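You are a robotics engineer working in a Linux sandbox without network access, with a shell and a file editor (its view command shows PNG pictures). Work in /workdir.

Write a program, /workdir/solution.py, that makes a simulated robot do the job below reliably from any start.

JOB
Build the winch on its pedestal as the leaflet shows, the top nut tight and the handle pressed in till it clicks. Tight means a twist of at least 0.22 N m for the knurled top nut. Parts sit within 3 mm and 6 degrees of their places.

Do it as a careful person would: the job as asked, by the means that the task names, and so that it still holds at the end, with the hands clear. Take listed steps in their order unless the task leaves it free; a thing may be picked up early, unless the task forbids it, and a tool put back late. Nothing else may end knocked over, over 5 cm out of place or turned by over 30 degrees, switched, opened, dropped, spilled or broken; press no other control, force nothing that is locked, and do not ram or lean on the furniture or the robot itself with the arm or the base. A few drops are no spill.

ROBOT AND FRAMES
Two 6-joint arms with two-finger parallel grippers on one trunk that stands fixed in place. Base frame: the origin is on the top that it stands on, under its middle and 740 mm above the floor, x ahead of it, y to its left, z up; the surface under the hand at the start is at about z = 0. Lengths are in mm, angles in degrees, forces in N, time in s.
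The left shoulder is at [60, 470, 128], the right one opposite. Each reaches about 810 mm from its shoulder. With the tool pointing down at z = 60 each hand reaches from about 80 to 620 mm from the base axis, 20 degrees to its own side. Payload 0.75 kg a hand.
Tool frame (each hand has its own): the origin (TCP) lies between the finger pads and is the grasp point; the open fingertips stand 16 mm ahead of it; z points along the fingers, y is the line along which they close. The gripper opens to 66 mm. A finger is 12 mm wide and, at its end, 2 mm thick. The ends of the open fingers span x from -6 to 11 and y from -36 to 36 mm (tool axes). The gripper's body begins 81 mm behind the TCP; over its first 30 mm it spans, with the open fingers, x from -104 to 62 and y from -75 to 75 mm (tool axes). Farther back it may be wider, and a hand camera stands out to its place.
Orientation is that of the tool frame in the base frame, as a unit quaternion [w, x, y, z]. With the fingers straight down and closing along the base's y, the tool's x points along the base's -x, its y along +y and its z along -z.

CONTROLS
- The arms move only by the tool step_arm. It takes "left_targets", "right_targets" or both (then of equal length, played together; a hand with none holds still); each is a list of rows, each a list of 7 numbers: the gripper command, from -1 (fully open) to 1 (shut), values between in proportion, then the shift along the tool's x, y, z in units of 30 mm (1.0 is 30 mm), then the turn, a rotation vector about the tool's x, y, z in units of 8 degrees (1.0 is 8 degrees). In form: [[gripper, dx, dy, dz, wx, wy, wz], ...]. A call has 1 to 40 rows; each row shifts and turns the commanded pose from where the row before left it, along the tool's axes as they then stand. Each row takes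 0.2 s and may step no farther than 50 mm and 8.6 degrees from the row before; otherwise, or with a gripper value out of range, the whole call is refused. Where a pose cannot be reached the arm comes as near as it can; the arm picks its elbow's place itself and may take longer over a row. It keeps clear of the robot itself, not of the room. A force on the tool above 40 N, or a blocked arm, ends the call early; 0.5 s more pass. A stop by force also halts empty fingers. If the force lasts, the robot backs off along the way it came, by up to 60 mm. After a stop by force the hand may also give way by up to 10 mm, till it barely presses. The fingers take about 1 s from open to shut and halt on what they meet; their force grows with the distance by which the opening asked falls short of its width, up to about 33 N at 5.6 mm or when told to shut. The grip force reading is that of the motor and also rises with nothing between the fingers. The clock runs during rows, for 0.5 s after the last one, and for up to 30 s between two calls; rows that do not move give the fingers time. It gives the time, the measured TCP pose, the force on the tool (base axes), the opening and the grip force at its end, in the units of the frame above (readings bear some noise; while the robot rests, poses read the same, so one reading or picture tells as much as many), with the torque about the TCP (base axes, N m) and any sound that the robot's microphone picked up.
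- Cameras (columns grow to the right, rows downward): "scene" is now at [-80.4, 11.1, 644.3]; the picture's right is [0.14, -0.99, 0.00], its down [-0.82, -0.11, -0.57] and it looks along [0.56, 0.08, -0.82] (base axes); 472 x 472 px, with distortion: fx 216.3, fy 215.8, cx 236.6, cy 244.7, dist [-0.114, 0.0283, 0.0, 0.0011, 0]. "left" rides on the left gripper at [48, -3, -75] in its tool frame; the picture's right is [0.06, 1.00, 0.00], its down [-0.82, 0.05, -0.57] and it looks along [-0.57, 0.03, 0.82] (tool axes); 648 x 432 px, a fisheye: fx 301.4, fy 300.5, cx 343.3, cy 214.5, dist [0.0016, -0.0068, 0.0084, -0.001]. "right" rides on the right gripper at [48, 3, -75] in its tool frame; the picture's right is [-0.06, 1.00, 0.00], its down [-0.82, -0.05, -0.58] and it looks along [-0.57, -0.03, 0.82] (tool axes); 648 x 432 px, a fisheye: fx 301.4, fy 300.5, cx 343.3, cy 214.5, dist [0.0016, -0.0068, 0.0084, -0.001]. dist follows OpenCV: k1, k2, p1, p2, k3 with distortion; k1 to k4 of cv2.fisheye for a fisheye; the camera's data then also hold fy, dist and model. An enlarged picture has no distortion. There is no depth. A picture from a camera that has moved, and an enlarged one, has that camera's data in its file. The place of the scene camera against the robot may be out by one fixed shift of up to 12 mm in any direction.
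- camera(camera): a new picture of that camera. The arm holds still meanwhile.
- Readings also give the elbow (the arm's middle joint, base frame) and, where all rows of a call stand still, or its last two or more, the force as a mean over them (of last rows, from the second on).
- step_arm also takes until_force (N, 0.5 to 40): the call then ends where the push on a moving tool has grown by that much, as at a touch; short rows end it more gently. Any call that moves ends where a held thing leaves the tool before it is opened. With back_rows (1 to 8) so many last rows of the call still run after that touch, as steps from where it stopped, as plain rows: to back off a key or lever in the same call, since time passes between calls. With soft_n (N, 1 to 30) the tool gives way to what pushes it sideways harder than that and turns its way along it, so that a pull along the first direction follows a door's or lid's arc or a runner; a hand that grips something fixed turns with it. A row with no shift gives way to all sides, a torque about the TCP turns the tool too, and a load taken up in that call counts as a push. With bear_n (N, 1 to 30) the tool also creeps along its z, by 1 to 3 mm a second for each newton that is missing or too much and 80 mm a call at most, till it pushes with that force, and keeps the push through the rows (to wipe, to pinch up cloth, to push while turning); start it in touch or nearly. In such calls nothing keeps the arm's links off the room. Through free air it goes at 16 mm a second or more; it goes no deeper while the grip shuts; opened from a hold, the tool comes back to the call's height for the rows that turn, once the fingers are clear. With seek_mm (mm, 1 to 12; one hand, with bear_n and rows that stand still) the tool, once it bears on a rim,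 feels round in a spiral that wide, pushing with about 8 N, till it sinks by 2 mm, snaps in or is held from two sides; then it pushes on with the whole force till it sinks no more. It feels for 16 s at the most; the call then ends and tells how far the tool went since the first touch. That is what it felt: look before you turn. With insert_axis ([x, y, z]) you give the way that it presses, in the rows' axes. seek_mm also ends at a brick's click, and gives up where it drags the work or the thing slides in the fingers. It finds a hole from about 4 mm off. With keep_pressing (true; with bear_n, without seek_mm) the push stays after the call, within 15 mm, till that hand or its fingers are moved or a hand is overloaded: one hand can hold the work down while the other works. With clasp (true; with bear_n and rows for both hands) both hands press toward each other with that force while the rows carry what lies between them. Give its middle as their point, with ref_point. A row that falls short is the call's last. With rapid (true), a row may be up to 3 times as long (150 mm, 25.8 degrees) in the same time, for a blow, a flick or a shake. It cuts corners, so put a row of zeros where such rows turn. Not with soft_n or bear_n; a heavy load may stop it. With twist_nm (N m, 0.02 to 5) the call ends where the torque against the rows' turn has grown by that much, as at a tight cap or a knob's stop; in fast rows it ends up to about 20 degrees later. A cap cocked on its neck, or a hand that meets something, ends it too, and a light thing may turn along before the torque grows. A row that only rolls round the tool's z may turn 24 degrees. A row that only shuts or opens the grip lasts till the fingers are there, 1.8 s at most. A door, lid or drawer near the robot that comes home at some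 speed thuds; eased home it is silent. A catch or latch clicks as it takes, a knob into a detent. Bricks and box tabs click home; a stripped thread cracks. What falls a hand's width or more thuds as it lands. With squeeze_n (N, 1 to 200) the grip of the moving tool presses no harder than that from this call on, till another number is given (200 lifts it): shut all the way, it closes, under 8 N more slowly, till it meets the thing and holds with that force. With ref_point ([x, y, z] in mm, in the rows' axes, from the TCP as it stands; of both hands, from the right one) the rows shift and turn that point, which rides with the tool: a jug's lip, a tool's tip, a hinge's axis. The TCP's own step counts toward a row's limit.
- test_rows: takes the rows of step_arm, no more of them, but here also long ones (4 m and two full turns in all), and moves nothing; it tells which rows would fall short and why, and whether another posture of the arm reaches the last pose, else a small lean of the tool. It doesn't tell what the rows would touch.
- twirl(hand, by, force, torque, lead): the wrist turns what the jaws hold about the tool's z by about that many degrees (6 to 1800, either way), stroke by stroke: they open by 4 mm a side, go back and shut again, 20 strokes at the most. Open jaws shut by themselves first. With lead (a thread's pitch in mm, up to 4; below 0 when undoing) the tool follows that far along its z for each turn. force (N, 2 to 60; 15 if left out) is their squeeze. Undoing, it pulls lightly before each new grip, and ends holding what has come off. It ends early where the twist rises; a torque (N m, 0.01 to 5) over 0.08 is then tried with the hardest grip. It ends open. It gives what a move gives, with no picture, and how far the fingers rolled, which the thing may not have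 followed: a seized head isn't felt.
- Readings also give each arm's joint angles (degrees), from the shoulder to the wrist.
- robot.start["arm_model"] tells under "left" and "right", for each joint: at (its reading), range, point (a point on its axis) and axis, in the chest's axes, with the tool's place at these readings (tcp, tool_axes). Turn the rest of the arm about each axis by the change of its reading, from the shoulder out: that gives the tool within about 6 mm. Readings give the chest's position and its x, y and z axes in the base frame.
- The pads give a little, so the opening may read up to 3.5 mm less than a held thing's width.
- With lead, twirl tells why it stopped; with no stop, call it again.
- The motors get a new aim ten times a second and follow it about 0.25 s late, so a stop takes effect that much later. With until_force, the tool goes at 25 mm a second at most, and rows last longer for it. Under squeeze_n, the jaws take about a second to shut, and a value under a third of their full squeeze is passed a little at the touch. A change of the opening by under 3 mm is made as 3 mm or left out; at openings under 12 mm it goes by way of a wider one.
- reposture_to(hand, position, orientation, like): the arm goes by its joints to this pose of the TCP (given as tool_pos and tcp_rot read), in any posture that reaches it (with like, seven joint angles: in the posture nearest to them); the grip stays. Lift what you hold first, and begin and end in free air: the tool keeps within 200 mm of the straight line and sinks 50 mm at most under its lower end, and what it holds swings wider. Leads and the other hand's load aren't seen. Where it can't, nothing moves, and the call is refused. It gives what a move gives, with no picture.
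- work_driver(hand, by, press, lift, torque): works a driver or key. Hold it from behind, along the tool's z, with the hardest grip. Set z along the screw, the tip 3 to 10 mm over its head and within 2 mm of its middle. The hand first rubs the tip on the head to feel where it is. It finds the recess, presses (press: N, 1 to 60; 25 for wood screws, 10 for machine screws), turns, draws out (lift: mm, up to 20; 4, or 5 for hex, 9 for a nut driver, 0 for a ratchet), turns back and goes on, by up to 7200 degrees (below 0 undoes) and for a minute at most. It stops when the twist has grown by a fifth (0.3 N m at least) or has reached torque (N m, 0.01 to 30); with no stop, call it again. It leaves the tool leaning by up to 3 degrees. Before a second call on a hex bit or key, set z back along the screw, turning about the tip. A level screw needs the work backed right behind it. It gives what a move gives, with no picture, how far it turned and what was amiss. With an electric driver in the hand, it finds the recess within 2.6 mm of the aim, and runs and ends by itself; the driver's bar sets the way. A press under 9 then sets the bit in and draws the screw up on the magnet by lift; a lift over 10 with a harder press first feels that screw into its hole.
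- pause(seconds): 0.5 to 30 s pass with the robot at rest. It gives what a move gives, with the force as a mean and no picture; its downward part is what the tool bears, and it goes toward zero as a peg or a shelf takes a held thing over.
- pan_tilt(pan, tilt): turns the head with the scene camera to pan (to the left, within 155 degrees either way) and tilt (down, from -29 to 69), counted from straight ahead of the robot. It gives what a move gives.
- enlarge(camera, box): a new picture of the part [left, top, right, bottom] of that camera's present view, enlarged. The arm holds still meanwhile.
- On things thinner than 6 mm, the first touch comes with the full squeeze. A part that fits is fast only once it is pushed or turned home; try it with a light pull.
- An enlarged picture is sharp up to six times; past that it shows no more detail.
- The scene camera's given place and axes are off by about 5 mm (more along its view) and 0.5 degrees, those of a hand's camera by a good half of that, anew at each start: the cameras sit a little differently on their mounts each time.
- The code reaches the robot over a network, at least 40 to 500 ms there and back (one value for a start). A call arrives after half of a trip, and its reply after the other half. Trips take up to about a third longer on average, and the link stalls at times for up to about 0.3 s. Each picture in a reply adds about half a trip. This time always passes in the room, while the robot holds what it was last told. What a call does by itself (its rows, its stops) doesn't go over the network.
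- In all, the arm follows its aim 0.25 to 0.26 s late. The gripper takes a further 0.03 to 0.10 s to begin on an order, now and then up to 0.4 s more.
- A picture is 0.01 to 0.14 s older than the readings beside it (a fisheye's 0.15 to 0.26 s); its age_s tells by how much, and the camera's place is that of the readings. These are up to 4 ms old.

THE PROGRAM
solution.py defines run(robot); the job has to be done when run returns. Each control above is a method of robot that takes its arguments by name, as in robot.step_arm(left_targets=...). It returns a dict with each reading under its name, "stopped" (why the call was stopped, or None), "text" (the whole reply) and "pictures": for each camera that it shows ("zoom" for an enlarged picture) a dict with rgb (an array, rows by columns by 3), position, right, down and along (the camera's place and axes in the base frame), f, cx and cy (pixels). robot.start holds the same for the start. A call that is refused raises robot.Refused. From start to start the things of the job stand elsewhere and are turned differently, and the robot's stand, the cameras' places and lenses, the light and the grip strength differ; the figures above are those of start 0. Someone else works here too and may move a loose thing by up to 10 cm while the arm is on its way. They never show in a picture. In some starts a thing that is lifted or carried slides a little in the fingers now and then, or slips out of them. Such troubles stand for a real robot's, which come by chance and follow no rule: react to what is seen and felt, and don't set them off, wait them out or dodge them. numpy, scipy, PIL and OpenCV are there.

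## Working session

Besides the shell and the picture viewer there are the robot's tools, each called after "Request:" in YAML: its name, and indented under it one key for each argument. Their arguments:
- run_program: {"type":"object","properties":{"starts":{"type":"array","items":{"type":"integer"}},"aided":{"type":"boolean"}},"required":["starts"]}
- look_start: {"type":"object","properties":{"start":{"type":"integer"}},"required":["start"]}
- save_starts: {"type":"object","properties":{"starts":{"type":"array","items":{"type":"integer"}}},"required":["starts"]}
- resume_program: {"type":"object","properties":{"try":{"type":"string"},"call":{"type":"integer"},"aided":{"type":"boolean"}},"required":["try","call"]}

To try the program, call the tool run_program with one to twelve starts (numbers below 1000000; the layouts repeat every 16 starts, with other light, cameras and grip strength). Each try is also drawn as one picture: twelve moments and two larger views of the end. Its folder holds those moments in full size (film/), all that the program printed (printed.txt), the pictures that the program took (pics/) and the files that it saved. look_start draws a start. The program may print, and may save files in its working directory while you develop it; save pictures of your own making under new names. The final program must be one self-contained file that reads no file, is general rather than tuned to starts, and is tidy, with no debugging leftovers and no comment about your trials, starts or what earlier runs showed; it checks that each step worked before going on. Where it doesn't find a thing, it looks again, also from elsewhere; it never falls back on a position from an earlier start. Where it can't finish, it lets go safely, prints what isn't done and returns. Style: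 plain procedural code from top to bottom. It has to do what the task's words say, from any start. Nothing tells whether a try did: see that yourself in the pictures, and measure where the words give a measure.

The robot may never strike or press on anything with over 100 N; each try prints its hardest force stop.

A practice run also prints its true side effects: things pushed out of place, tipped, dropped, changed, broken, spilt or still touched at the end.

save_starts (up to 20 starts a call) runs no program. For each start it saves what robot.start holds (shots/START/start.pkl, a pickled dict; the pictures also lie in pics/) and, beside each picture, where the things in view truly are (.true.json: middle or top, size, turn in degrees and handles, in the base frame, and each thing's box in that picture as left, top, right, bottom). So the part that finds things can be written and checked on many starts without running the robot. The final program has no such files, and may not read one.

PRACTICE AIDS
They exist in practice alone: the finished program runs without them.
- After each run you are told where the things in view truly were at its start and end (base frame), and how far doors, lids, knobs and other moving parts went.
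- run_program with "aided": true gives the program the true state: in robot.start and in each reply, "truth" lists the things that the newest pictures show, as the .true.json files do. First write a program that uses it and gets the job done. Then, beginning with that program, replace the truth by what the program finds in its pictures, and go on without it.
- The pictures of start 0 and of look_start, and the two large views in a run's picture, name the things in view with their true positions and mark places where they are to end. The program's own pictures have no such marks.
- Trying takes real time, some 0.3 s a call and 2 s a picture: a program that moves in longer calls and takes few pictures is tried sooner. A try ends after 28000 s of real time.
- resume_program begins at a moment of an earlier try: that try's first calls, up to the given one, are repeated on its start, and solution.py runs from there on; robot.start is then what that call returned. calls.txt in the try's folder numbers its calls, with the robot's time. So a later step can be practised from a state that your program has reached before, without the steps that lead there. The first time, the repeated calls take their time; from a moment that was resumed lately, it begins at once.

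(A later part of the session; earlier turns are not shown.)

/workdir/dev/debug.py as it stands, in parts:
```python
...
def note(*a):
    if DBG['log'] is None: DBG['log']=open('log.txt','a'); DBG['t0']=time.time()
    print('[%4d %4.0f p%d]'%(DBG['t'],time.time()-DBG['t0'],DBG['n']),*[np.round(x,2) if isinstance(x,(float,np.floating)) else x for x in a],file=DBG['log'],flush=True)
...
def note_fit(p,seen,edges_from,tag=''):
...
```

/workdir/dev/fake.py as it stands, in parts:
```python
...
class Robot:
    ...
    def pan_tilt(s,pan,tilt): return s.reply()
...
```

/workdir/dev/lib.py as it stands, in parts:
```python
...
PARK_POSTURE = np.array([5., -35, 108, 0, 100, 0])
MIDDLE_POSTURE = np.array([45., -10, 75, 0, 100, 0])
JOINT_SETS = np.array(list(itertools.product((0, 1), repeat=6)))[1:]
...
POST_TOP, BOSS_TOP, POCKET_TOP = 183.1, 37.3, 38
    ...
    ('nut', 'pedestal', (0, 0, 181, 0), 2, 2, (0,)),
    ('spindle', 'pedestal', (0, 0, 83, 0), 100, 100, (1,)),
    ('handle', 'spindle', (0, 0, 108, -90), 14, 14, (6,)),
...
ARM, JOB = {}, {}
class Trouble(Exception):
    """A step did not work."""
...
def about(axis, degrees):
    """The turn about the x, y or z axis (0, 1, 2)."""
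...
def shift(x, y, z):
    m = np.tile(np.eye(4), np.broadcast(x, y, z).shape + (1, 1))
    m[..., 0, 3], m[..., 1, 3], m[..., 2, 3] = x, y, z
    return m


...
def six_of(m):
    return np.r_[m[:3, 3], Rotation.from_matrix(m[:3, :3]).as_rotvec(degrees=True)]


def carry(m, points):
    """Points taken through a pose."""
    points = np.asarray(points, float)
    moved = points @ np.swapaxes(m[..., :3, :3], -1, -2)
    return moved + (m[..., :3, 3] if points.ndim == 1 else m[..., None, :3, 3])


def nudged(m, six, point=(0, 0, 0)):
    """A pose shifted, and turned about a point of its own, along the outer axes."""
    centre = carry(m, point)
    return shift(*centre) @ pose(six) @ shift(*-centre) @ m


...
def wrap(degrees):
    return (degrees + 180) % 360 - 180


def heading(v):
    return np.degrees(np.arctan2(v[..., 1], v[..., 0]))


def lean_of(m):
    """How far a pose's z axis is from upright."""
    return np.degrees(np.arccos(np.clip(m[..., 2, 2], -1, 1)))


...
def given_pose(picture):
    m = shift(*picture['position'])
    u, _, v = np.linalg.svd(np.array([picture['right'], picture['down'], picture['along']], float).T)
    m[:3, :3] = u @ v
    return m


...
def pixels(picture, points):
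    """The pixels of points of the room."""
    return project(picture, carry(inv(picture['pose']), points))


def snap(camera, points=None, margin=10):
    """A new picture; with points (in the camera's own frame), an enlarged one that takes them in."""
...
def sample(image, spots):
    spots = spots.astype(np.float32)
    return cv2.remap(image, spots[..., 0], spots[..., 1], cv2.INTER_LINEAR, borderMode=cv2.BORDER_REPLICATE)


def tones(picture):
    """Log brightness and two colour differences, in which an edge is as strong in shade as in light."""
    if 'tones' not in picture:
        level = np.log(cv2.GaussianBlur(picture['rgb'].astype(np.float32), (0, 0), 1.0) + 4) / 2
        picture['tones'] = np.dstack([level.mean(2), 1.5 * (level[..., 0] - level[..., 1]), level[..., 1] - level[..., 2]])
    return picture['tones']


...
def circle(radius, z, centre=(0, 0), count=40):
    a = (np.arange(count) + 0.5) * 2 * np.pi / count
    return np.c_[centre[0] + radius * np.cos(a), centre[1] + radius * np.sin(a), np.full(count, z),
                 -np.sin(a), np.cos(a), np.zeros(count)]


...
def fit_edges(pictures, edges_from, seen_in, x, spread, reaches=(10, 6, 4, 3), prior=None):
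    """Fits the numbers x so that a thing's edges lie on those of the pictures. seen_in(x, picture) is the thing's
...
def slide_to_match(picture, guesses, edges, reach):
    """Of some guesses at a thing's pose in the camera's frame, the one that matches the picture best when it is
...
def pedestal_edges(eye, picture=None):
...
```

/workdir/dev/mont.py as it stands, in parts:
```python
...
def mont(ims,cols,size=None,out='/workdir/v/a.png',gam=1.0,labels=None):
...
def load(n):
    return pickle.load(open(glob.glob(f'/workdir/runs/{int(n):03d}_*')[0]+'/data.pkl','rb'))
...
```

```bash
cd /workdir; cat t/aid.py t/m2.py t/m6.py dev/debug.py dev/fake.py dev/r4.py build.py dev/ld.py dev/fm.py
```

```text
NAMES={'gear pin':'pin','drum washer':'washer','roller cage':'cage','stripper ring':'ring','feeder arm':'feeder','knurled top nut':'nut'}
def truth_pedestal(robot):
    tr={t['name']:t for t in robot.start['truth']}
    ped=np.round((np.array(tr['drum washer']['centre'])+[-115,304,0]-[330,0,0])/50)*50+[330,0,0]
    JOB['pedestal']=shift(ped[0],ped[1],0); x,y=ped[:2]
    JOB['fixtures']=pedestal_blocks()+[block(x+335,y+6,5,270,0,95,215),block(-40,0,60,700),block(60,470,90,170),block(60,-470,90,170),block(300,0,5,120,0,600,800)]
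    return ped
def truth_things(truth):
    JOB['things']=[]
    for t in truth:
        k=NAMES.get(t['name'],t['name'])
        if k in KINDS:
            M=shift(t['centre'][0],t['centre'][1],t['foot_top_z'][0])@about(2,t['yaw'])
            if k=='feeder': M=M@about(2,-90)@shift(-17,0,0)
            JOB['things'].append(dict(kind=k,pose=M,state='loose'))
        elif 'handle' in k: JOB['fixtures'].append(block(*t['centre'][:2],18,t['foot_top_z'][1],t['yaw'],100))
    x,y=JOB['pedestal'][:2,3]+(115,-304)
    JOB['fixtures']+=[block(x,y+114,1,17,0,27,69),block(x,y,1,6,0,27,45),block(x,y+13,1,12,0,27,3),block(x,y-10,1,12,0,27,3),block(x,y+159,16,40)]
def show_truth(robot,h,names):
    T=robot.camera(camera=h).get('truth')
    for t in T:
        if NAMES.get(t['name'],t['name']) in names and norm(np.array(t['centre'][:2])-JOB['pedestal'][:2,3])<100: note('TRUTH',t['name'],np.array(t['centre'])-JOB['pedestal'][:3,3],t['yaw'],t['tilt'],t['foot_top_z'])
def save_state(name='state.pkl'):
    pickle.dump(({h:dict(ARM[h],reply=None) for h in HANDS},{k:v for k,v in JOB.items() if k!='robot'},DBG['t']),open(name,'wb'))
def load_state(robot,path):
    A,J,_=pickle.load(open(path,'rb')); JOB.update(J,robot=robot)
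    for h in HANDS: ARM[h]=A[h]
    if 'left_tool_pos' in robot.start: take_readings(robot.start)
def quick_start(robot,path):
    """no calibration: take it from an earlier run of the same start"""
    wake_up(robot); truth_pedestal(robot); JOB['base']=dict(kind='pedestal',pose=JOB['pedestal'],state='built')
    for h in HANDS: park(h)
    A,J,_=pickle.load(open(path,'rb')); JOB.update(J,robot=robot); JOB['fixtures']+=[block(60,470,90,170),block(60,-470,90,170)]
    for h in HANDS: ARM[h].update({k:A[h][k] for k in('errors','knowledge','sightings','eye','eye_doubt','mount')})
def refresh(robot,kind):
    """aided stand-in for re-finding"""
    for tilt,pan in ((58,0),(58,40),(58,-40)):
        robot.pan_tilt(pan=pan,tilt=tilt)
        for t in robot.camera(camera='scene')['truth']:
            if NAMES.get(t['name'],t['name'])==kind:
                th=[x for x in JOB['things'] if x['kind']==kind and x['state']!='built'][0]
                note('REFRESH',t)
                M=shift(*t['centre'][:2],0)@about(2,t['yaw'])
                if kind=='feeder': M=M@about(2,-90)@shift(-17,0,0)
                th.update(pose=M,state='loose'); return
def refresh(robot,kind):
    """aided stand-in for re-finding"""
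    for tilt,pan in ((58,0),(58,40),(58,-40)):
        robot.pan_tilt(pan=pan,tilt=tilt)
        for t in robot.camera(camera='scene')['truth']:
            if NAMES.get(t['name'],t['name'])==kind:
                th=[x for x in JOB['things'] if x['kind']==kind and x['state']!='built'][0]
                note('REFRESH',t)
                M=shift(*t['centre'][:2],0)@about(2,t['yaw'])
                if kind=='feeder': M=M@about(2,-90)@shift(-17,0,0)
                th.update(pose=M,state='loose'); return
def run(robot):
    first=int(open('/workdir/t/first').read().split()[0])
    if first==0: quick_start(robot,'/workdir/runs/017_start2/state.pkl')
    else: load_state(robot,open('/workdir/t/first').read().split()[1]+'/state%d.pkl'%first)
    for i,step in list(enumerate(STEPS))[first:]:
        save_state('state%d.pkl'%i); note('STEP',i,step['kind'])
        for attempt in range(4):
            try: h,thing=fit_part(step); break
            except Trouble as e:
                note('TROUBLE',e)
                if 'left the tool' in str(e):
                    for h in HANDS:
                        ARM[h]['load']=None
                elif 'not where' not in str(e): raise
                refresh(robot,step['kind'])
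        show_truth(robot,h,[step['kind']])
        examine(h,thing,4)
        if step['kind']=='nut': break
    save_state('state%d.pkl'%(i+1))
def all_truth(robot,h,names):
    for t in robot.camera(camera=h)['truth']:
        if NAMES.get(t['name'],t['name']) in names: note('TRUTH',t['name'],np.array(t['centre'])-JOB['pedestal'][:3,3],t['yaw'],t['tilt'],t['foot_top_z'])
def moment(h):
    r=ARM[h]['reply']; F=np.array(r[h+'_force']); M=np.array(r[h+'_moment']); p=(hand_pose(h)[:3,3]-JOB['pedestal'][:3,3])/1000
    return F,M,(M+np.cross(p,F))[2]
def stroke_plan(thing):
    best=None; kind=thing['kind']; spins=np.arange(0,720,10)
    for h in HANDS:
        for grip,dislike in grips_for(kind):
            hands=thing['pose']@about(2,spins)@grip
            ok=ease(h,hands[:,None],opening_for(kind),all_obstacles(thing))>0
            q=joints_for(h,hands); ok[1:]&=abs(np.diff(q,axis=0)).max(1)<25
            run=0
            for k in range(72):
                run=run+1 if ok[k] else 0
                sc=min(run,19)-dislike*3
                if best is None or sc>best[0]: best=(sc,h,grip,spins[k],10*(min(run,19)-1))
    return best[1:]
def run(robot):
    first=int(open('/workdir/t/first').read().split()[0])
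    load_state(robot,open('/workdir/t/first').read().split()[1]+'/state%d.pkl'%first)
    JOB['fixtures']=[b for b in JOB['fixtures'] if b[3]!=100]
    JOB['things'].append(dict(kind='handle',pose=shift(460,140,8)@about(2,90),state='loose'))
    for i,step in list(enumerate(STEPS))[first:18]:
        note('STEP',i,step['kind'])
        for attempt in range(4):
            try: h,thing=fit_part(step); break
            except Trouble as e:
                note('TROUBLE',e)
                for h in HANDS: ARM[h]['load']=None
                refresh(robot,step['kind'])
        examine(h,thing,4)
    nut=thing; nut['pose']=seat_of(step)
    h,grip,spin,span=stroke_plan(nut); note('STROKES',h,lean_of(-grip),spin,span)
    park(OTHER[h]); ARM[h]['grip']=1-60/33
    def hand(s): return nut['pose']@about(2,s)@grip
    travel(h,joints_for(h,shift(0,0,25)@hand(spin))); examine(h,nut,4)
    glide(h,shift(0,0,2)@hand(spin)); tight=0
    for k in range(14):
        settle(h,hand(spin),(3,0,14),0.7,0.8,0.8,6); set_fingers(h,0); note('grip',ARM[h]['width'],*moment(h))
        start=hand_pose(h); axis=nut['pose']
        for a in range(0,span,30):
            angles=np.arange(a+5,min(a+30,span)+1,5)
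            way=joints_for(h,shift(0,0,-angles/180)@axis@about(2,-angles)@inv(axis)@start)
            stopped=follow(h,way,0.5,2,twist_nm=[0.3,0.5,0.8,1.2][tight])
            d=gap(start,hand_pose(h),carry(inv(start)@axis,(0,0,8))); note('  turned',a,d,*moment(h),stopped)
            if stopped: break
        set_fingers(h,60); examine(h,nut,3); all_truth(robot,h,['nut','feeder','flat jaw','drum'])
        if ARM[h]['adrift']: reposture(h,ARM[h]['aim'])
        now=spin+d[5]
        follow(h,joints_for(h,hand(np.linspace(now,spin,12))),1.0)
        if stopped: tight+=1
        if tight==3: break
    glide(h,shift(0,0,30)@hand_pose(h))
    nut['pose']=shift(0,0,-6)@seat_of(STEPS[17]); h,thing=fit_part(STEPS[18]); all_truth(robot,h,['spindle','nut']); examine(h,thing,4); thing['pose']=shift(*thing['pose'][:3,3])
    step=STEPS[19]; thing=JOB['things'][-1]
    plan=direct_plan(thing,thing['pose'],place_options(thing,step)); note_plan(thing,plan); h=plan['hand']
    take(h,thing,plan); arm=ARM[h]; all_truth(robot,h,['lock-in handle'])
    seat=seat_of(step)@about(2,plan['seat_spin'])
    def hand_at(z): return shift(0,0,z)@seat@inv(arm['holds'])
    travel(h,joints_for(h,hand_at(28))); check_hold(h,thing); examine(h,carrier_of(step),4); seat=shift(*carrier_of(step)['pose'][:3,3])@shift(0,0,108)@about(2,-90+plan['seat_spin'])
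    point=arm['holds'][:3,3]
    glide(h,hand_at(17),0.3); settle(h,hand_at(16),point,0.4,1,0.5); check_hold(h,thing); all_truth(robot,h,['lock-in handle'])
    note('short',press_down(h,hand_at(0),point,10)); check_hold(h,thing); all_truth(robot,h,['lock-in handle'])
    g=OTHER[h]; face(g,carry(seat,(0,0,15)),(170,220),(20,30,40)); snap(g,carry(inv(camera_pose(g,ARM[g]['q'])),carry(seat,[(-30,-30,-20),(30,30,40),(30,-30,-20),(-30,30,40)])))
    set_fingers(h,30); all_truth(robot,g,['lock-in handle']); snap(g,carry(inv(camera_pose(g,ARM[g]['q'])),carry(seat,[(-30,-30,-20),(30,30,40),(30,-30,-20),(-30,30,40)])))
    thing.update(state='built',pose=shift(0,0,4)@seat); arm['load']=None
    glide(h,shift(0,0,40)@hand_pose(h)); all_truth(robot,h,['lock-in handle']); park(g)
    park(h); best=None
    for g in HANDS:
      for lean in (0,15,30):
        hands=seat@shift(0,0,30)@about(2,np.arange(0,360,15))@about(1,-lean)@about(0,180)@shift(-3,0,-16)
        sc=ease(g,np.stack([shift(0,0,z)@hands for z in (15,40)],1),0,all_obstacles())-lean/10
        if best is None or sc.max()>best[0]: best=sc.max(),g,hands[sc.argmax()]
    _,h,goal=best; arm=ARM[h]; note(best[:2]); set_fingers(h,0)
    travel(h,joints_for(h,shift(0,0,25)@goal)); settle(h,shift(0,0,15)@goal,(3,0,16),1,2,1)
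    base=arm['aim']; T=chain(h,base)[2]
    for z in range(3,50,3):
        st=play(h,[solve_chain(h,shift(0,0,-z)@T)]*3); F=arm['reply'][h+'_force']; note('push',z,gap(goal,hand_pose(h),(3,0,16)),F,st)
        if st or F[2]>33 or 'click' in arm['reply']['text']: break
    all_truth(robot,h,['lock-in handle']); play(h,[base]*3); all_truth(robot,h,['lock-in handle']); park(h)
import numpy as np, pickle, time, os, sys, cv2
np.set_printoptions(precision=2,suppress=True,linewidth=220)
DBG={'pics':[],'log':None,'t':0,'n':0,'truth':None,'calls':0,'keep':True,'fits':0}
def _sol():
    f=sys._getframe(2)
    return f.f_globals
def note(*a):
    if DBG['log'] is None: DBG['log']=open('log.txt','a'); DBG['t0']=time.time()
    print('[%4d %4.0f p%d]'%(DBG['t'],time.time()-DBG['t0'],DBG['n']),*[np.round(x,2) if isinstance(x,(float,np.floating)) else x for x in a],file=DBG['log'],flush=True)
def note_call(h,reply):
    DBG['t']=reply['time_s']; DBG['calls']+=1
    if reply['stopped']: note('STOPPED',h,reply['stopped'],'|',reply['text'][:300])
    for l in reply['text'].split('\n'):
        if l and not l.startswith(('time_s','left_','right_','chest ','head pan','left joints allow','right joints allow')): note('TEXT',l[:400])
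def note_settle(h,k,miss):
    DBG['settle']=(k,miss)
    if DBG.get('verbose'): note('  settle',k,miss)
def note_picture(p,reply):
    p['n']=DBG['n']; DBG['n']+=1
    if reply.get('truth'): DBG['truth']=reply['truth']; p['truth']=reply['truth']
    if DBG['keep']:
        os.makedirs('pk',exist_ok=True); pickle.dump(p,open('pk/%03d.pkl'%p['n'],'wb'))
def note_fit(p,seen,edges_from,tag=''):
    g=sys._getframe(1).f_globals
    if not DBG.get('draw',True): return
    E=edges_from(np.linalg.inv(seen)[:3,3],p); u=g['project'](p,g['carry'](seen,E[:,:3])); ok=g['uncovered'](p,u)
    im=p.setdefault('drawn',(255*(p['rgb']/255.)**.7).astype(np.uint8)[:,:,::-1].copy())
    for x,k in zip(u,ok):
        if np.abs(x).max()<5000: cv2.circle(im,(int(x[0]*16),int(x[1]*16)),14,(255,0,255) if k else (0,0,255),-1,cv2.LINE_AA,4)
    cv2.putText(im,'%d %s'%(p['n'],tag),(3,16),0,0.6,(0,255,255),1,cv2.LINE_AA)
    os.makedirs('fit',exist_ok=True); cv2.imwrite('fit/%03d.jpg'%p['n'],im,[cv2.IMWRITE_JPEG_QUALITY,90])
def note_plan(thing,plan):
    g=plan['grip']; lean=np.degrees(np.arctan2(g[2,0],-g[2,2]))
    note('PLAN',thing['kind'],thing['pose'][:3,3],plan['hand'],'lean %.0f score %.1f'%(lean,plan['score']),{k:float(v) for k,v in plan.items() if k in('spin','seat_spin','release')},plan['relay'][:2,3] if 'relay' in plan else '')
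"""a crude stand-in for the robot (blank pictures, measure() returns its guess), to shake out bugs"""
import pickle,sys,os,numpy as np
FK=os.environ.get('FK','/tmp/fk'); os.makedirs(FK,exist_ok=True); os.chdir(FK)
if os.path.exists('log.txt'): os.remove('log.txt')
G={'__name__':'sol'}; exec(compile(open('/workdir/solution.py').read(),'solution.py','exec'),G); globals().update({k:v for k,v in G.items() if k!='__name__'})
DBG['keep']=False
class Robot:
    class Refused(Exception): pass
    def __init__(s,n,state=None):
        s.start=pickle.load(open(f'/workdir/shots/{n}/start.pkl','rb')); s.t=0; s.calls=0; s.pics=0; s.rows=0; s.w={h:66. for h in HANDS}; s.cmd={}; s.twist=0
        for h in HANDS:
            if state: s.cmd[h]=chain(h,state[h]['aim'])[2]
            else:
                q=np.delete(s.start[h+'_joint angles'],2); s.cmd[h]=chain(h,q+droop(h,q)[0])[2]
        if state: s.start.update(s.reply())
        s.start.setdefault('truth',[])
    def reply(s,stopped=None):
        r=dict(time_s=s.t,stopped=stopped,text='',truth=[])
        for h in HANDS:
            a=solve_chain(h,s.cmd[h]); assert np.isfinite(a).all(),'out of reach'
            q=a-droop(h,a)[0]; q=a-droop(h,q)[0]; T=chain(h,q)[2]
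            r.update({h+'_tool_pos':T[:3,3].tolist(),h+'_tcp_rot':np.roll(Rotation.from_matrix(T[:3,:3]).as_quat(),1).tolist(),h+'_grip_width':s.w[h],h+'_force':[0,0,0],h+'_moment':[0,0,0],h+'_finger_force':0,h+'_joint angles':np.insert(q,2,0).tolist()})
        return r
    def step_arm(s,left_targets=None,right_targets=None,**k):
        s.calls+=1; stopped=None
        for h,rows in (('left',left_targets),('right',right_targets)):
            if not rows: continue
            assert 1<=len(rows)<=40
            for row in rows:
                d=np.array(row[1:])*[30,30,30,8,8,8]; assert np.isfinite(d).all() and norm(d[:3])<=50 and norm(d[3:])<=8.6 and abs(row[0])<=1,d
                s.cmd[h]=s.cmd[h]@pose(d); s.t+=0.2; s.rows+=1
            w=33*(1-row[0])
            if w<1:
                tip=carry(hand_pose(h),(3,0,10))
                near=[t for t in JOB['things'] if t['state']=='held' and t['hand']==h] or sorted(JOB['things'],key=lambda t:min(norm(carry(pose_of(t),p)-tip) for p in ((0,0,height_of(t['kind'])-5),(0,0,height_of(t['kind'])/2),(BALANCE*(t['kind']=='handle'),0,height_of(t['kind'])-5))))
                w=KINDS[near[0]['kind']]['width']-1.5 if near and s.w[h]>5 else 0
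            s.w[h]=w
        if 'twist_nm' in k:
            s.twist+=1
            if s.twist>8: stopped='twist'
        s.t+=0.5; return s.reply(stopped)
    def reposture_to(s,hand,position,orientation,like=None):
        T=shift(*position); T[:3,:3]=Rotation.from_quat(np.roll(orientation,-1)).as_matrix(); s.cmd[hand]=T; s.calls+=1; return s.reply()
    def camera(s,camera,box=None):
        s.pics+=1; return dict(s.reply(),pictures={camera:dict(s.start['pictures'][camera])})
    enlarge=camera
    def pan_tilt(s,pan,tilt): return s.reply()
    def pause(s,seconds): return s.reply()
def blind():
    G['measure']=lambda pictures,thing,*a,**k:(pose_of(thing),0.9)
exec(open('/workdir/dev/fake.py').read()); blind()
A=pickle.load(open('/workdir/runs/020_start2/state13.pkl','rb'))[0]
r=Robot(2,A)
try: run(r)
finally: print(r.calls,r.pics,r.rows); os.system('egrep "PLAN|STROKES|TROUBLE" log.txt; tail -3 log.txt')
"""python build.py [main.py] [--final]: joins src/NN_*.py (and a test main) into solution.py"""
import sys,glob
final='--final' in sys.argv; mains=[a for a in sys.argv[1:] if not a.startswith('--')]
txt=''.join(open(f).read() for f in sorted(glob.glob('/workdir/src/[0-9]*.py')))
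if final: txt=''.join(l for l in txt.splitlines(True) if not l.rstrip().endswith('#D')).rstrip()+'\n'
else:
    txt=txt.replace('from debug import *','import sys; sys.path.insert(0,"/workdir/dev")\nimport debug, importlib; importlib.reload(debug)\nfrom debug import *')
    open('/workdir/dev/lib.py','w').write(txt)
    txt+=''.join(open(m).read()+'\n' for m in mains)
open('/workdir/solution.py','w').write(txt); compile(txt,'solution.py','exec'); print(len(txt.splitlines()),'lines')
import pickle,glob
from mont import mont
def rdir(run,start=None): return sorted(glob.glob(f'/workdir/runs/{int(run):03d}_start{"*" if start is None else start}'))[0]
def pk(run,start,n): return pickle.load(open(rdir(run,start)+'/pk/%03d.pkl'%n,'rb'))
"""python dev/fm.py RUN START n n n ... : montage of fit pictures (or raw where there is no fit)"""
import sys,os,cv2,numpy as np,pickle; sys.path.insert(0,'/workdir/dev')
from ld import *
a=[x for x in sys.argv[1:] if not x.startswith('-')]; d=rdir(a[0],int(a[1])); ns=[]
for x in a[2:]: ns+=list(range(int(x.split(':')[0]),int(x.split(':')[1])+1)) if ':' in x else [int(x)]
ims=[]
for n in ns:
    f=d+'/fit/%03d.jpg'%n
    if os.path.exists(f) and '-raw' not in sys.argv: ims.append(cv2.imread(f)[:,:,::-1])
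    else:
        im=(255*(pickle.load(open(d+'/pk/%03d.pkl'%n,'rb'))['rgb']/255.)**.7).astype(np.uint8); cv2.putText(im,str(n),(3,16),0,0.6,(255,255,0),1,cv2.LINE_AA); ims.append(im)
cols=1 if len(ims)==1 else 2 if len(ims)<=4 else 3 if len(ims)<=9 else 4 if len(ims)<=16 else 5 if len(ims)<=25 else 6
mont(ims,cols,min(648,1400//cols))
```

View /workdir/v/leaf.png

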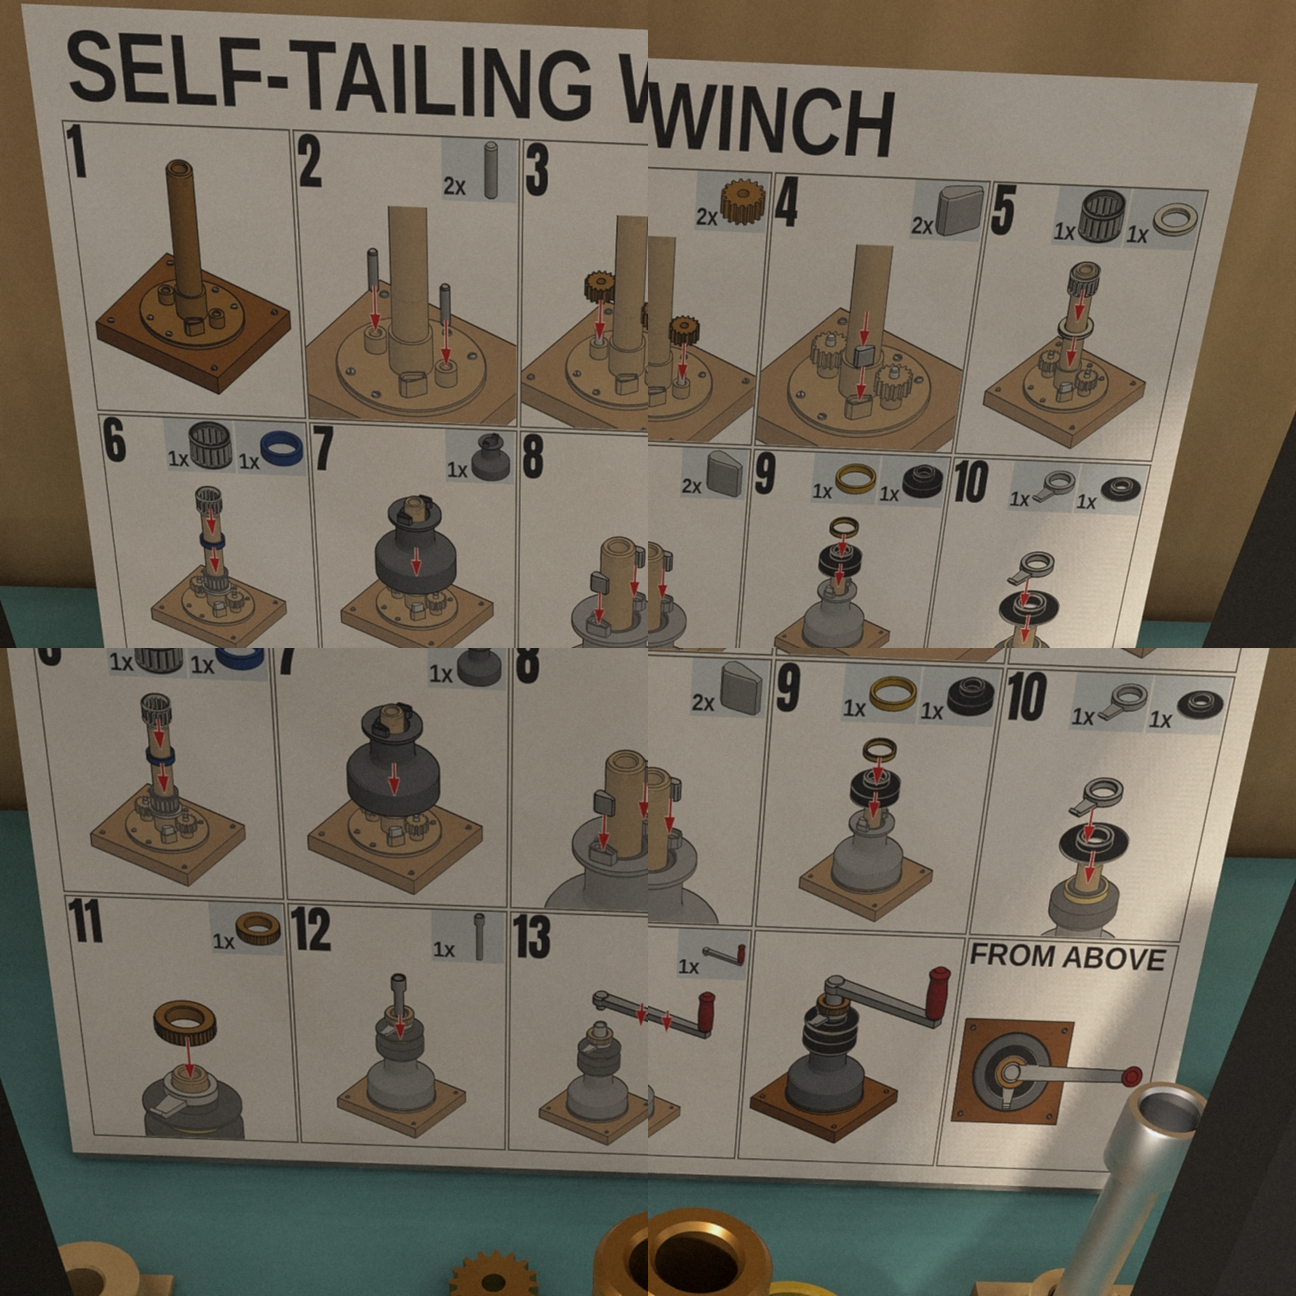

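```bash
cd /workdir; ls shots shots/2 shots/2/pics; cat dev/mont.py | head -30; python - <<'E'
import pickle,json,glob
s=pickle.load(open('/workdir/shots/2/start.pkl','rb'))
print(s.keys()); p=s['pictures']['scene']; print({k:v for k,v in p.items() if k!='rgb'})
f=glob.glob('/workdir/shots/2/pics/*scene*.true.json')[0]
print(open(f).read()[:1500])
E
cat t/m1.py t/m4.py; ls runs
```

```text
shots:
0
1
10
11
12
13
14
15
2
3
4
5
6
7
8
9

shots/2:
pics
start.pkl

shots/2/pics:
000_left.json
000_left.png
000_left.true.json
000_right.json
000_right.png
000_right.true.json
000_scene.json
000_scene.png
000_scene.true.json
import sys,cv2,numpy as np,pickle,glob
def mont(ims,cols,size=None,out='/workdir/v/a.png',gam=1.0,labels=None):
    o=[]
    for i,im in enumerate(ims):
        if size:
            s=size/max(im.shape[:2]); im=cv2.resize(im,None,fx=s,fy=s,interpolation=cv2.INTER_AREA if s<1 else cv2.INTER_CUBIC)
        im=(255*(im/255.)**gam).astype(np.uint8)[:,:,::-1].copy()
        if labels: cv2.putText(im,str(labels[i]),(3,14),0,0.5,(0,255,255),1,cv2.LINE_AA)
        o.append(im)
    H=max(i.shape[0] for i in o); W=max(i.shape[1] for i in o)
    rows=(len(o)+cols-1)//cols; C=np.zeros((rows*H,cols*W,3),np.uint8)
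    for i,im in enumerate(o): C[i//cols*H:i//cols*H+im.shape[0],i%cols*W:i%cols*W+im.shape[1]]=im
    cv2.imwrite(out,C)
def load(n):
    return pickle.load(open(glob.glob(f'/workdir/runs/{int(n):03d}_*')[0]+'/data.pkl','rb'))
from base import proj
def rect(p,C,O,ex,ey,xr,yr,ppm=8,grid=10,gam=0.7):
    xs=np.arange(xr[0],xr[1],1/ppm); ys=np.arange(yr[1],yr[0],-1/ppm)
    X=np.array(O,float)+xs[None,:,None]*np.array(ex,float)+ys[:,None,None]*np.array(ey,float)
    U=proj(p,X,C).astype(np.float32)
    im=cv2.remap(p['rgb'],U[...,0],U[...,1],cv2.INTER_CUBIC)
    im=(255*(im/255.)**gam).astype(np.uint8); ov=im.copy()
    for x in np.arange(np.ceil(xr[0]/grid)*grid,xr[1],grid):
        u=int(round((x-xr[0])*ppm)); cv2.line(ov,(u,0),(u,im.shape[0]),(0,0,255),1); cv2.putText(im,'%g'%x,(u+2,im.shape[0]-4),0,0.35,(255,255,255),1,cv2.LINE_AA)
    for y in np.arange(np.ceil(yr[0]/grid)*grid,yr[1],grid):
        v=int(round((yr[1]-y)*ppm)); cv2.line(ov,(0,v),(im.shape[1],v),(0,0,255),1); cv2.putText(im,'%g'%y,(2,v-2),0,0.35,(255,255,255),1,cv2.LINE_AA)
    return cv2.addWeighted(im,0.7,ov,0.3,0)
def side(p,C,O,xr,yr,**k):
    d=C[:2,3]-np.array(O[:2]); d/=np.linalg.norm(d)
    return rect(p,C,O,[-d[1],d[0],0],[0,0,1],xr,yr,**k)
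dict_keys(['stopped', 'text', 'time_s', 'left_tool_pos', 'left_tcp_rot', 'left_force', 'left_moment', 'left_grip_width', 'left_finger_force', 'left_joint angles', 'left_elbow', 'right_tool_pos', 'right_tcp_rot', 'right_force', 'right_moment', 'right_grip_width', 'right_finger_force', 'right_joint angles', 'right_elbow', 'chest position', 'chest axes', 'head pan, tilt', 'pictures', 'arm_model'])
{'position': array([-83.5,  -1.7, 640.2]), 'right': array([-0.0203, -0.9998,  0.    ]), 'down': array([-0.8516,  0.0173, -0.5239]), 'along': array([ 0.5238, -0.0106, -0.8518]), 'f': 253.4, 'cx': 236.6, 'cy': 244.7, 'fy': 252.8, 'dist': array([-0.114 ,  0.0283,  0.    ,  0.0011,  0.    ]), 'model': 'radial', 'age_s': 0.019}
{"time_s": 0.0, "things": [{"name": "gear pin", "centre": [319.0, -367.0, 15.0], "size": [8.0, 8.0, 30.0], "yaw": 167.0, "tilt": 0, "foot_top_z": [0.0, 30.0]}, {"name": "gear", "centre": [540.0, -288.0, 6.0], "size": [32.0, 32.0, 12.0], "yaw": -173.0, "tilt": 0, "foot_top_z": [0.0, 12.0], "box": [308, 182, 318, 191]}, {"name": "gear pin", "centre": [545.0, 47.0, 15.0], "size": [8.0, 8.0, 30.0], "yaw": -89.0, "tilt": 0, "foot_top_z": [0.0, 30.0]}, {"name": "gear", "centre": [507.0, -121.0, 6.0], "size": [32.0, 32.0, 12.0], "yaw": -17.0, "tilt": 0, "foot_top_z": [0.0, 12.0], "box": [261, 190, 270, 199]}, {"name": "pawl", "centre": [272.0, -248.0, 7.0], "size": [17.0, 8.0, 14.0], "yaw": 91.0, "tilt": 0, "foot_top_z": [0.0, 14.0]}, {"name": "pawl", "centre": [344.0, -246.0, 7.0], "size": [17.0, 8.0, 14.0], "yaw": 6.0, "tilt": 0, "foot_top_z": [0.0, 14.0]}, {"name": "pawl", "centre": [334.0, -152.0, 7.0], "size": [17.0, 8.0, 14.0], "yaw": -161.0, "tilt": 0, "foot_top_z": [0.0, 14.0]}, {"name": "pawl", "centre": [250.0, -204.0, 7.0], "size": [17.0, 8.0, 14.0], "yaw":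 -159.0, "tilt": 0, "foot_top_z": [0.0, 14.0]}, {"name": "drum washer", "centre": [445.0, -354.0, 15.0], "size": [50.0, 50.0, 5.0], "yaw": -90.0, "tilt": 0, "foot_top_z": [12.0, 17.0], "box": [330, 200, 347, 212]}, {"name": "roller cage", "centre": [441.0, 31.0, 12.0], "size": [42.0, 42.0, 24.0], "yaw": -104.0, "tilt": 0, "foot_top_z": [0.0, 24.0], "box": [213, 202, 226, 217]}, {"name": "roller cage", "centre": [139.0, 
def all_obstacles(): return JOB['obstacles']
def run(robot):
    wake_up(robot); ped=truth_pedestal(robot)
    JOB['obstacles'][-1][-1]=120
    for h in HANDS: park(h)
    for h in HANDS:
        calibrate(h); park(h)
    JOB['obstacles'][-1][-1]=100
    for h in HANDS:
        o=OTHER[h]; s=-TURN_SIGN[h]
        P=shift(150,s*120,200)@about(2,180)@about(1,180)@about(2,180)
        P=shift(170,s*150,200)@about(1,180)
        travel(h,joints_for(h,P))
        for w in (66,45,25,10,0):
            set_fingers(h,w); play(h,[ARM[h]['aim']]*3)
            snap(h)
            snap(h,carry(inv(ARM[h]['eye']),[(0,w/2+10,20),(0,-w/2-10,20),(10,0,-10)]),15)
        set_fingers(h,30)
        tip=carry(hand_pose(h),(0,0,0))
        V=viewing_poses(o,tip,66,(170,),(10,),12,24)
        az=heading(camera_pose(o,V)[:,:3,3]-tip); note(az)
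        for want in (-s*90,-s*30,-s*150):
            k=(abs(wrap(az-want))+abs(V-ARM[o]['q']).max(1)/20).argmin()
            travel(o,V[k],3); p=snap(o,carry(inv(camera_pose(o,ARM[o]['q'])),tip+np.array([[-40,-40,-25],[40,40,45],[-40,40,0],[40,-40,0]])),5)
            note('side',p['n'],az[k]); pickle.dump((h,dict(ARM[h],reply=None),hand_pose(h)),open('pk/side%d.pkl'%p['n'],'wb'))
        park(o); set_fingers(h,66); park(h)
    pickle.dump({h:dict(ARM[h],reply=None) for h in HANDS},open('arms.pkl','wb'))
def all_truth():
    tr={}
    for p in pickle.load(open('/workdir/runs/007_start2/data.pkl','rb'))['pics']:
        for t in p['truth'] or []: tr[(t['name'],tuple(t['centre']))]=t
    return tr.values()
def run(robot):
    wake_up(robot); ped=truth_pedestal(robot); JOB['base']=dict(kind='pedestal',pose=JOB['pedestal'],state='built')
    for h in HANDS: park(h)
    for h in HANDS:
        find_fingers(h); calibrate(h); park(h)
    JOB['fixtures'].pop(); truth_things(all_truth()); save_state()
    seen=set(); L=[]
    items=[(t['kind'],t['pose'],height_of(t['kind']),radius_of(t['kind'])+(30 if t['kind']=='feeder' else 4)) for t in JOB['things']]
    items+=[('head',shift(460,138,0),55,35),('grip',shift(460,332,0),130,40),('post',JOB['pedestal'],183,25),('handle',shift(460,236,0),60,125)]
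    for kind,at,top,r in items:
        if kind in seen: continue
        seen.add(kind); h='left' if at[1,3]>0 else 'right'; park(OTHER[h])
        for el in ((88,80),(55,50),(25,20,30)):
            try: face(h,carry(at,(0,0,top*0.7)),(130+r*1.5,160+r*1.5),el)
            except Trouble as e: note(kind,el,e); continue
            p=snap(h,carry(inv(camera_pose(h,ARM[h]['q']))@at,np.vstack([circle(r,top),circle(r,0 if kind!='post' else 160)])[:,:3]),3)
            L.append((kind,at,p['n']))
    pickle.dump(L,open('L.pkl','wb'))
002_start1
003_start0
004_start0
005_start0
006_start0
007_start2
008_start0
008_start2
008_start7
009_start0
010_start0
011_start0
012_start2
012_start3
012_start4
013_start2
014_start2
015_start2
016_start2
017_start2
018_start2
019_start2
020_start2
021_start2
022_start2
023_start2
024_start2
```

```bash
cd /workdir; python build.py >/dev/null; cat > dev/s1.py <<'E'
import sys; sys.path.insert(0,'/workdir/dev')
from lib import *
from mont import mont
ims=[]
for n in (0,2,4,9,12,14):
    s=pickle.load(open(f'/workdir/shots/{n}/start.pkl','rb')); p=dict(s['pictures']['scene'],camera='scene'); p['pose']=given_pose(p)
    X,Y=np.meshgrid(np.arange(900,-150,-3.),np.arange(800,-800,-3.),indexing='ij')
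    u=pixels(p,np.stack([X,Y,0*X],-1).reshape(-1,3)).reshape(X.shape+(2,))
    im=cv2.remap(p['rgb'],u[...,0].astype(np.float32),u[...,1].astype(np.float32),cv2.INTER_LINEAR)
    ims.append(im)
mont(ims,2,700,gam=0.7)
E
python dev/s1.py
```

```text
(no output)
```

View /workdir/v/a.png

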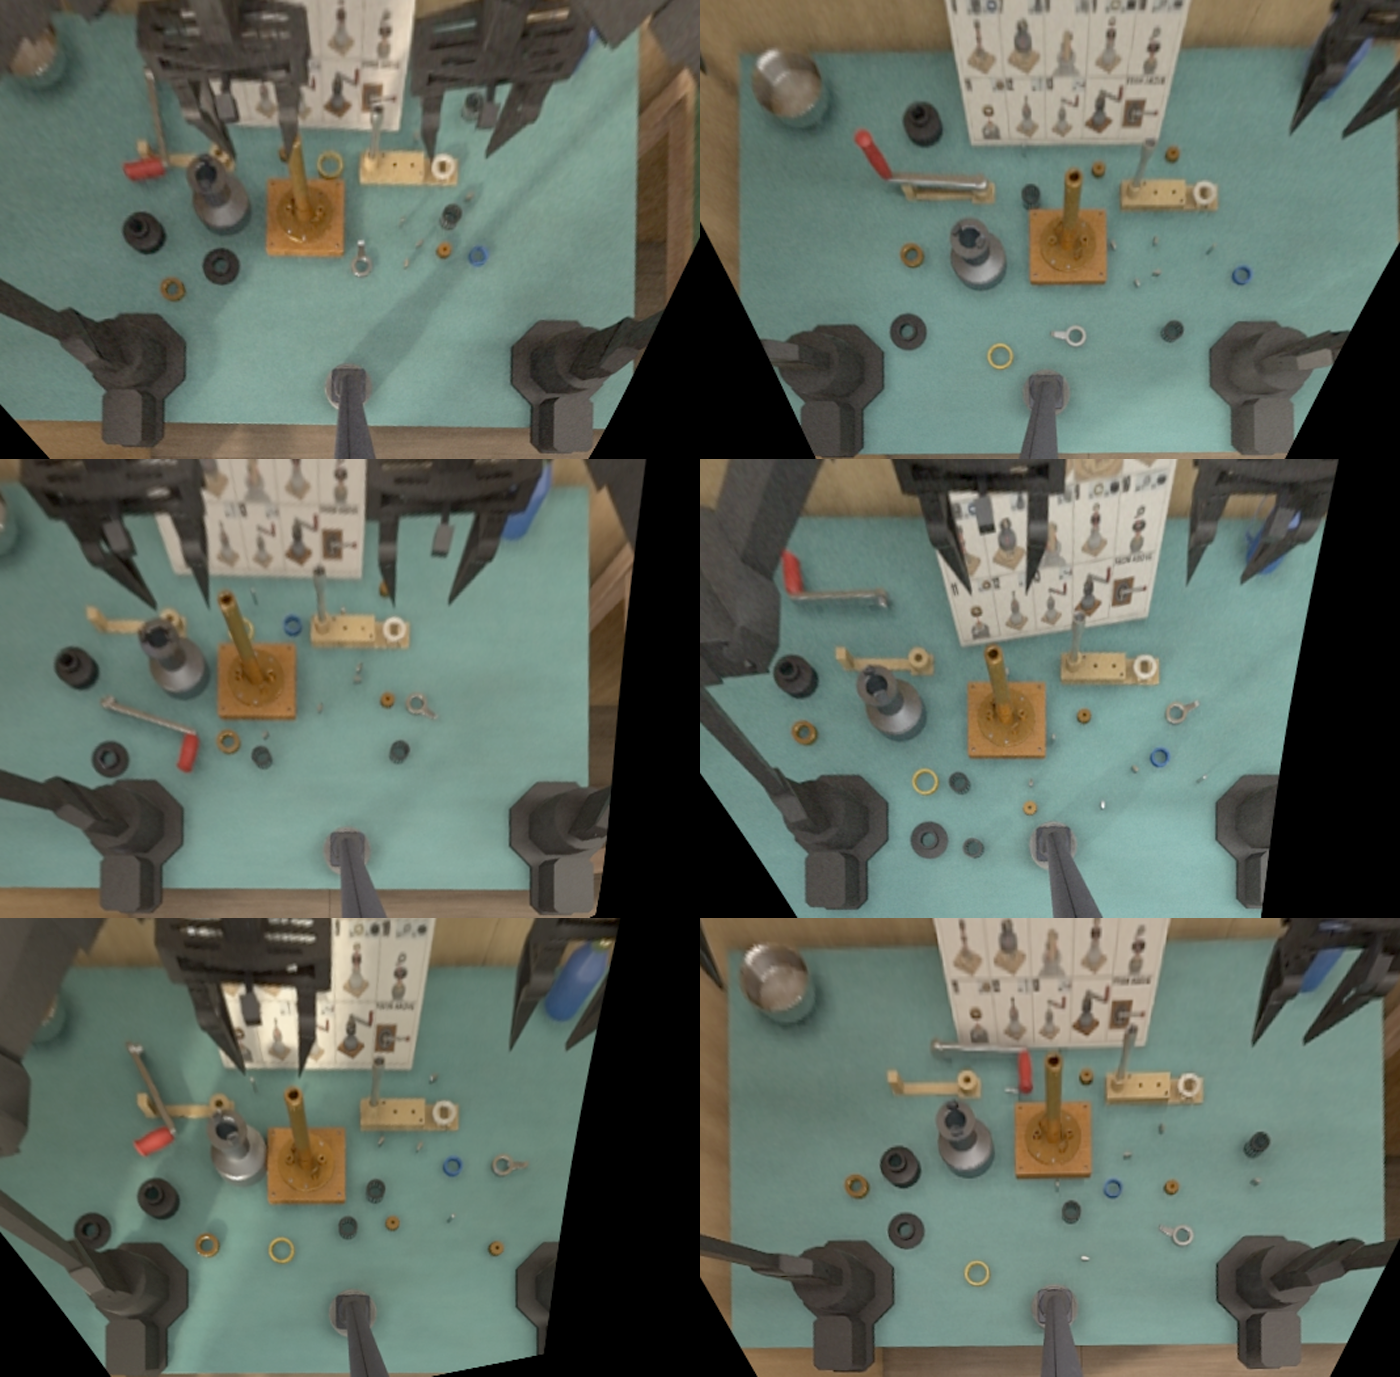

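```bash
cd /workdir; cat > src/55_pedestal.py <<'E'
# ---------------------------------------------------------------- finding the pedestal

def top_view(picture, image, xs, ys, z):
    """An image of a picture as seen straight from above on the level z, with rows along x and columns along y."""
    points = np.dstack(np.broadcast_arrays(xs[:, None], ys[None], z))
    return sample(image, pixels(picture, points.reshape(-1, 3)).reshape(len(xs), len(ys), 2))


def find_pedestal():
    """Looks for an orange patch on the mat that has the pedestal's edges. The pedestal stands upright on the top,
    which also shows how far the head's camera is out."""
    xs, ys = np.arange(0, 800, 5.0), np.arange(-600, 600, 5.0)
    for pan, tilt in HEAD_POSES:
        JOB['robot'].pan_tilt(pan=pan, tilt=tilt)
        whole = snap('scene')
        orange = np.float32(top_view(whole, tones(whole), xs, ys, 20)[..., 1] > 0.15)
        patch = 2 * cv2.blur(orange, (29, 29)) - 3 * cv2.blur(orange, (57, 57))
        for attempt in range(3):
            i, j = np.unravel_index(patch.argmax(), patch.shape)
            patch[max(i - 20, 0):i + 20, max(j - 20, 0):j + 20] = -9
            guess = inv(whole['pose']) @ shift(xs[i], ys[j], 0)
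            picture = snap('scene', carry(guess, np.vstack([circle(135, 20), circle(40, POST_TOP)])[:, :3]), 0)
            guess = inv(picture['pose']) @ shift(xs[i], ys[j], 0)
            guesses = guess @ about(2, np.arange(-90, 90, 2.5))
            edges = pedestal_edges(inv(guess)[:3, 3])
            index, slide, _ = slide_to_match(picture, guesses, edges, 35 * picture['f'] / guess[2, 3])
            seen = shift(*slide * guess[2, 3] / picture['f'], 0) @ guesses[index]
            x, share, count, _ = fit_edges([picture], pedestal_edges, lambda x, _: nudged(seen, x), np.zeros(6),
                                           [10] * 3 + [1] * 3, (10, 7, 5, 4, 3))
            note_fit(picture, nudged(seen, x), pedestal_edges, '%.2f' % share)  #D
            found = picture['pose'] @ nudged(seen, x)
            note('pedestal', xs[i], ys[j], slide, six_of(found), share, count)  #D
            if share > 0.5 and lean_of(found) < 4 and abs(found[2, 3]) < 35:
                JOB['pedestal'] = shift(*found[:2, 3], 0) @ about(2, wrap(2 * heading(found[:, 0])) / 2)
                JOB['head_error'] = shift(*found[:2, 3], 0) @ about(2, heading(found[:, 0])) @ inv(found)
                JOB['base'] = dict(kind='pedestal', pose=JOB['pedestal'], state='built')
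                return
    raise Trouble('the pedestal is not to be seen')


E
python - <<'E'
import re
p='/workdir/src/00_head.py'; s=open(p).read()
s=s.replace("MIDDLE_POSTURE =","HEAD_POSES = ((0, 58), (15, 52), (-15, 52))\nMIDDLE_POSTURE =")
s=s.replace("('spindle', 'pedestal', (0, 0, 83, 0), 100, 100, (1,)),","('spindle', 'pedestal', (0, 0, 84, 0), 99, 99, (1,)),")
open(p,'w').write(s)
E
python build.py; cat > dev/s2.py <<'E'
import sys; sys.path.insert(0,'/workdir/dev')
from lib import *
PED={0:(380,100),1:(330,50),2:(330,-50),3:(380,0),4:(380,200),5:(380,0),6:(330,50),7:(330,150),8:(380,100),9:(280,100),10:(380,100),11:(330,150),12:(330,100),13:(330,50),14:(380,0),15:(380,0)}
xs, ys = np.arange(0, 800, 5.0), np.arange(-600, 600, 5.0)
for n in range(16):
    s=pickle.load(open(f'/workdir/shots/{n}/start.pkl','rb')); p=dict(s['pictures']['scene'],camera='scene'); p['pose']=given_pose(p)
    tv=top_view(p,tones(p),xs,ys,20)
    orange=np.float32(tv[...,1]>0.15)
    patch = 2 * cv2.blur(orange, (29, 29)) - 3 * cv2.blur(orange, (57, 57))
    i, j = np.unravel_index(patch.argmax(), patch.shape); b=patch[i,j]
    patch[max(i - 20, 0):i + 20, max(j - 20, 0):j + 20] = -9
    print(n,xs[i]-PED[n][0],ys[j]-PED[n][1],round(b,2),round(patch.max(),2),tv[i-13,j-13],np.median(tv.reshape(-1,3),0))
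E
python dev/s2.py
```

```text
1427 lines
0 0.0 10.0 0.86 0.3 [2.25 0.35 0.36] [ 2.22 -0.2   0.06]
1 0.0 10.0 0.9 0.29 [2.18 0.34 0.31] [ 2.22 -0.21  0.02]
2 -15.0 20.0 0.94 0.42 [2.16 0.29 0.34] [ 2.27 -0.24  0.05]
3 -15.0 10.0 0.93 0.27 [2.27 0.33 0.35] [ 2.27 -0.23  0.05]
4 5.0 20.0 0.85 0.7 [2.17 0.36 0.37] [ 2.28 -0.21  0.06]
5 -10.0 0.0 0.97 0.14 [2.25 0.28 0.29] [ 2.31 -0.25  0.02]
6 -5.0 20.0 0.94 0.15 [2.27 0.3  0.32] [ 2.28 -0.24  0.03]
7 -10.0 15.0 0.91 0.28 [2.1  0.33 0.36] [ 2.21 -0.21  0.07]
8 0.0 15.0 0.93 0.23 [2.22 0.31 0.33] [ 2.31 -0.23  0.04]
9 0.0 5.0 0.92 0.45 [2.22 0.3  0.31] [ 2.3  -0.24  0.04]
10 -5.0 20.0 0.88 0.2 [2.18 0.33 0.36] [ 2.29 -0.23  0.05]
11 -10.0 0.0 0.79 0.27 [2.33 0.27 0.31] [ 2.35 -0.24  0.05]
12 -20.0 10.0 0.88 0.31 [2.09 0.33 0.4 ] [ 2.21 -0.22  0.08]
13 -25.0 -5.0 0.93 0.11 [2.22 0.27 0.3 ] [ 2.26 -0.26  0.04]
14 -10.0 5.0 0.88 0.38 [2.11 0.33 0.35] [ 2.28 -0.2   0.05]
15 -15.0 10.0 0.87 0.29 [2.15 0.35 0.35] [ 2.28 -0.2   0.05]
```

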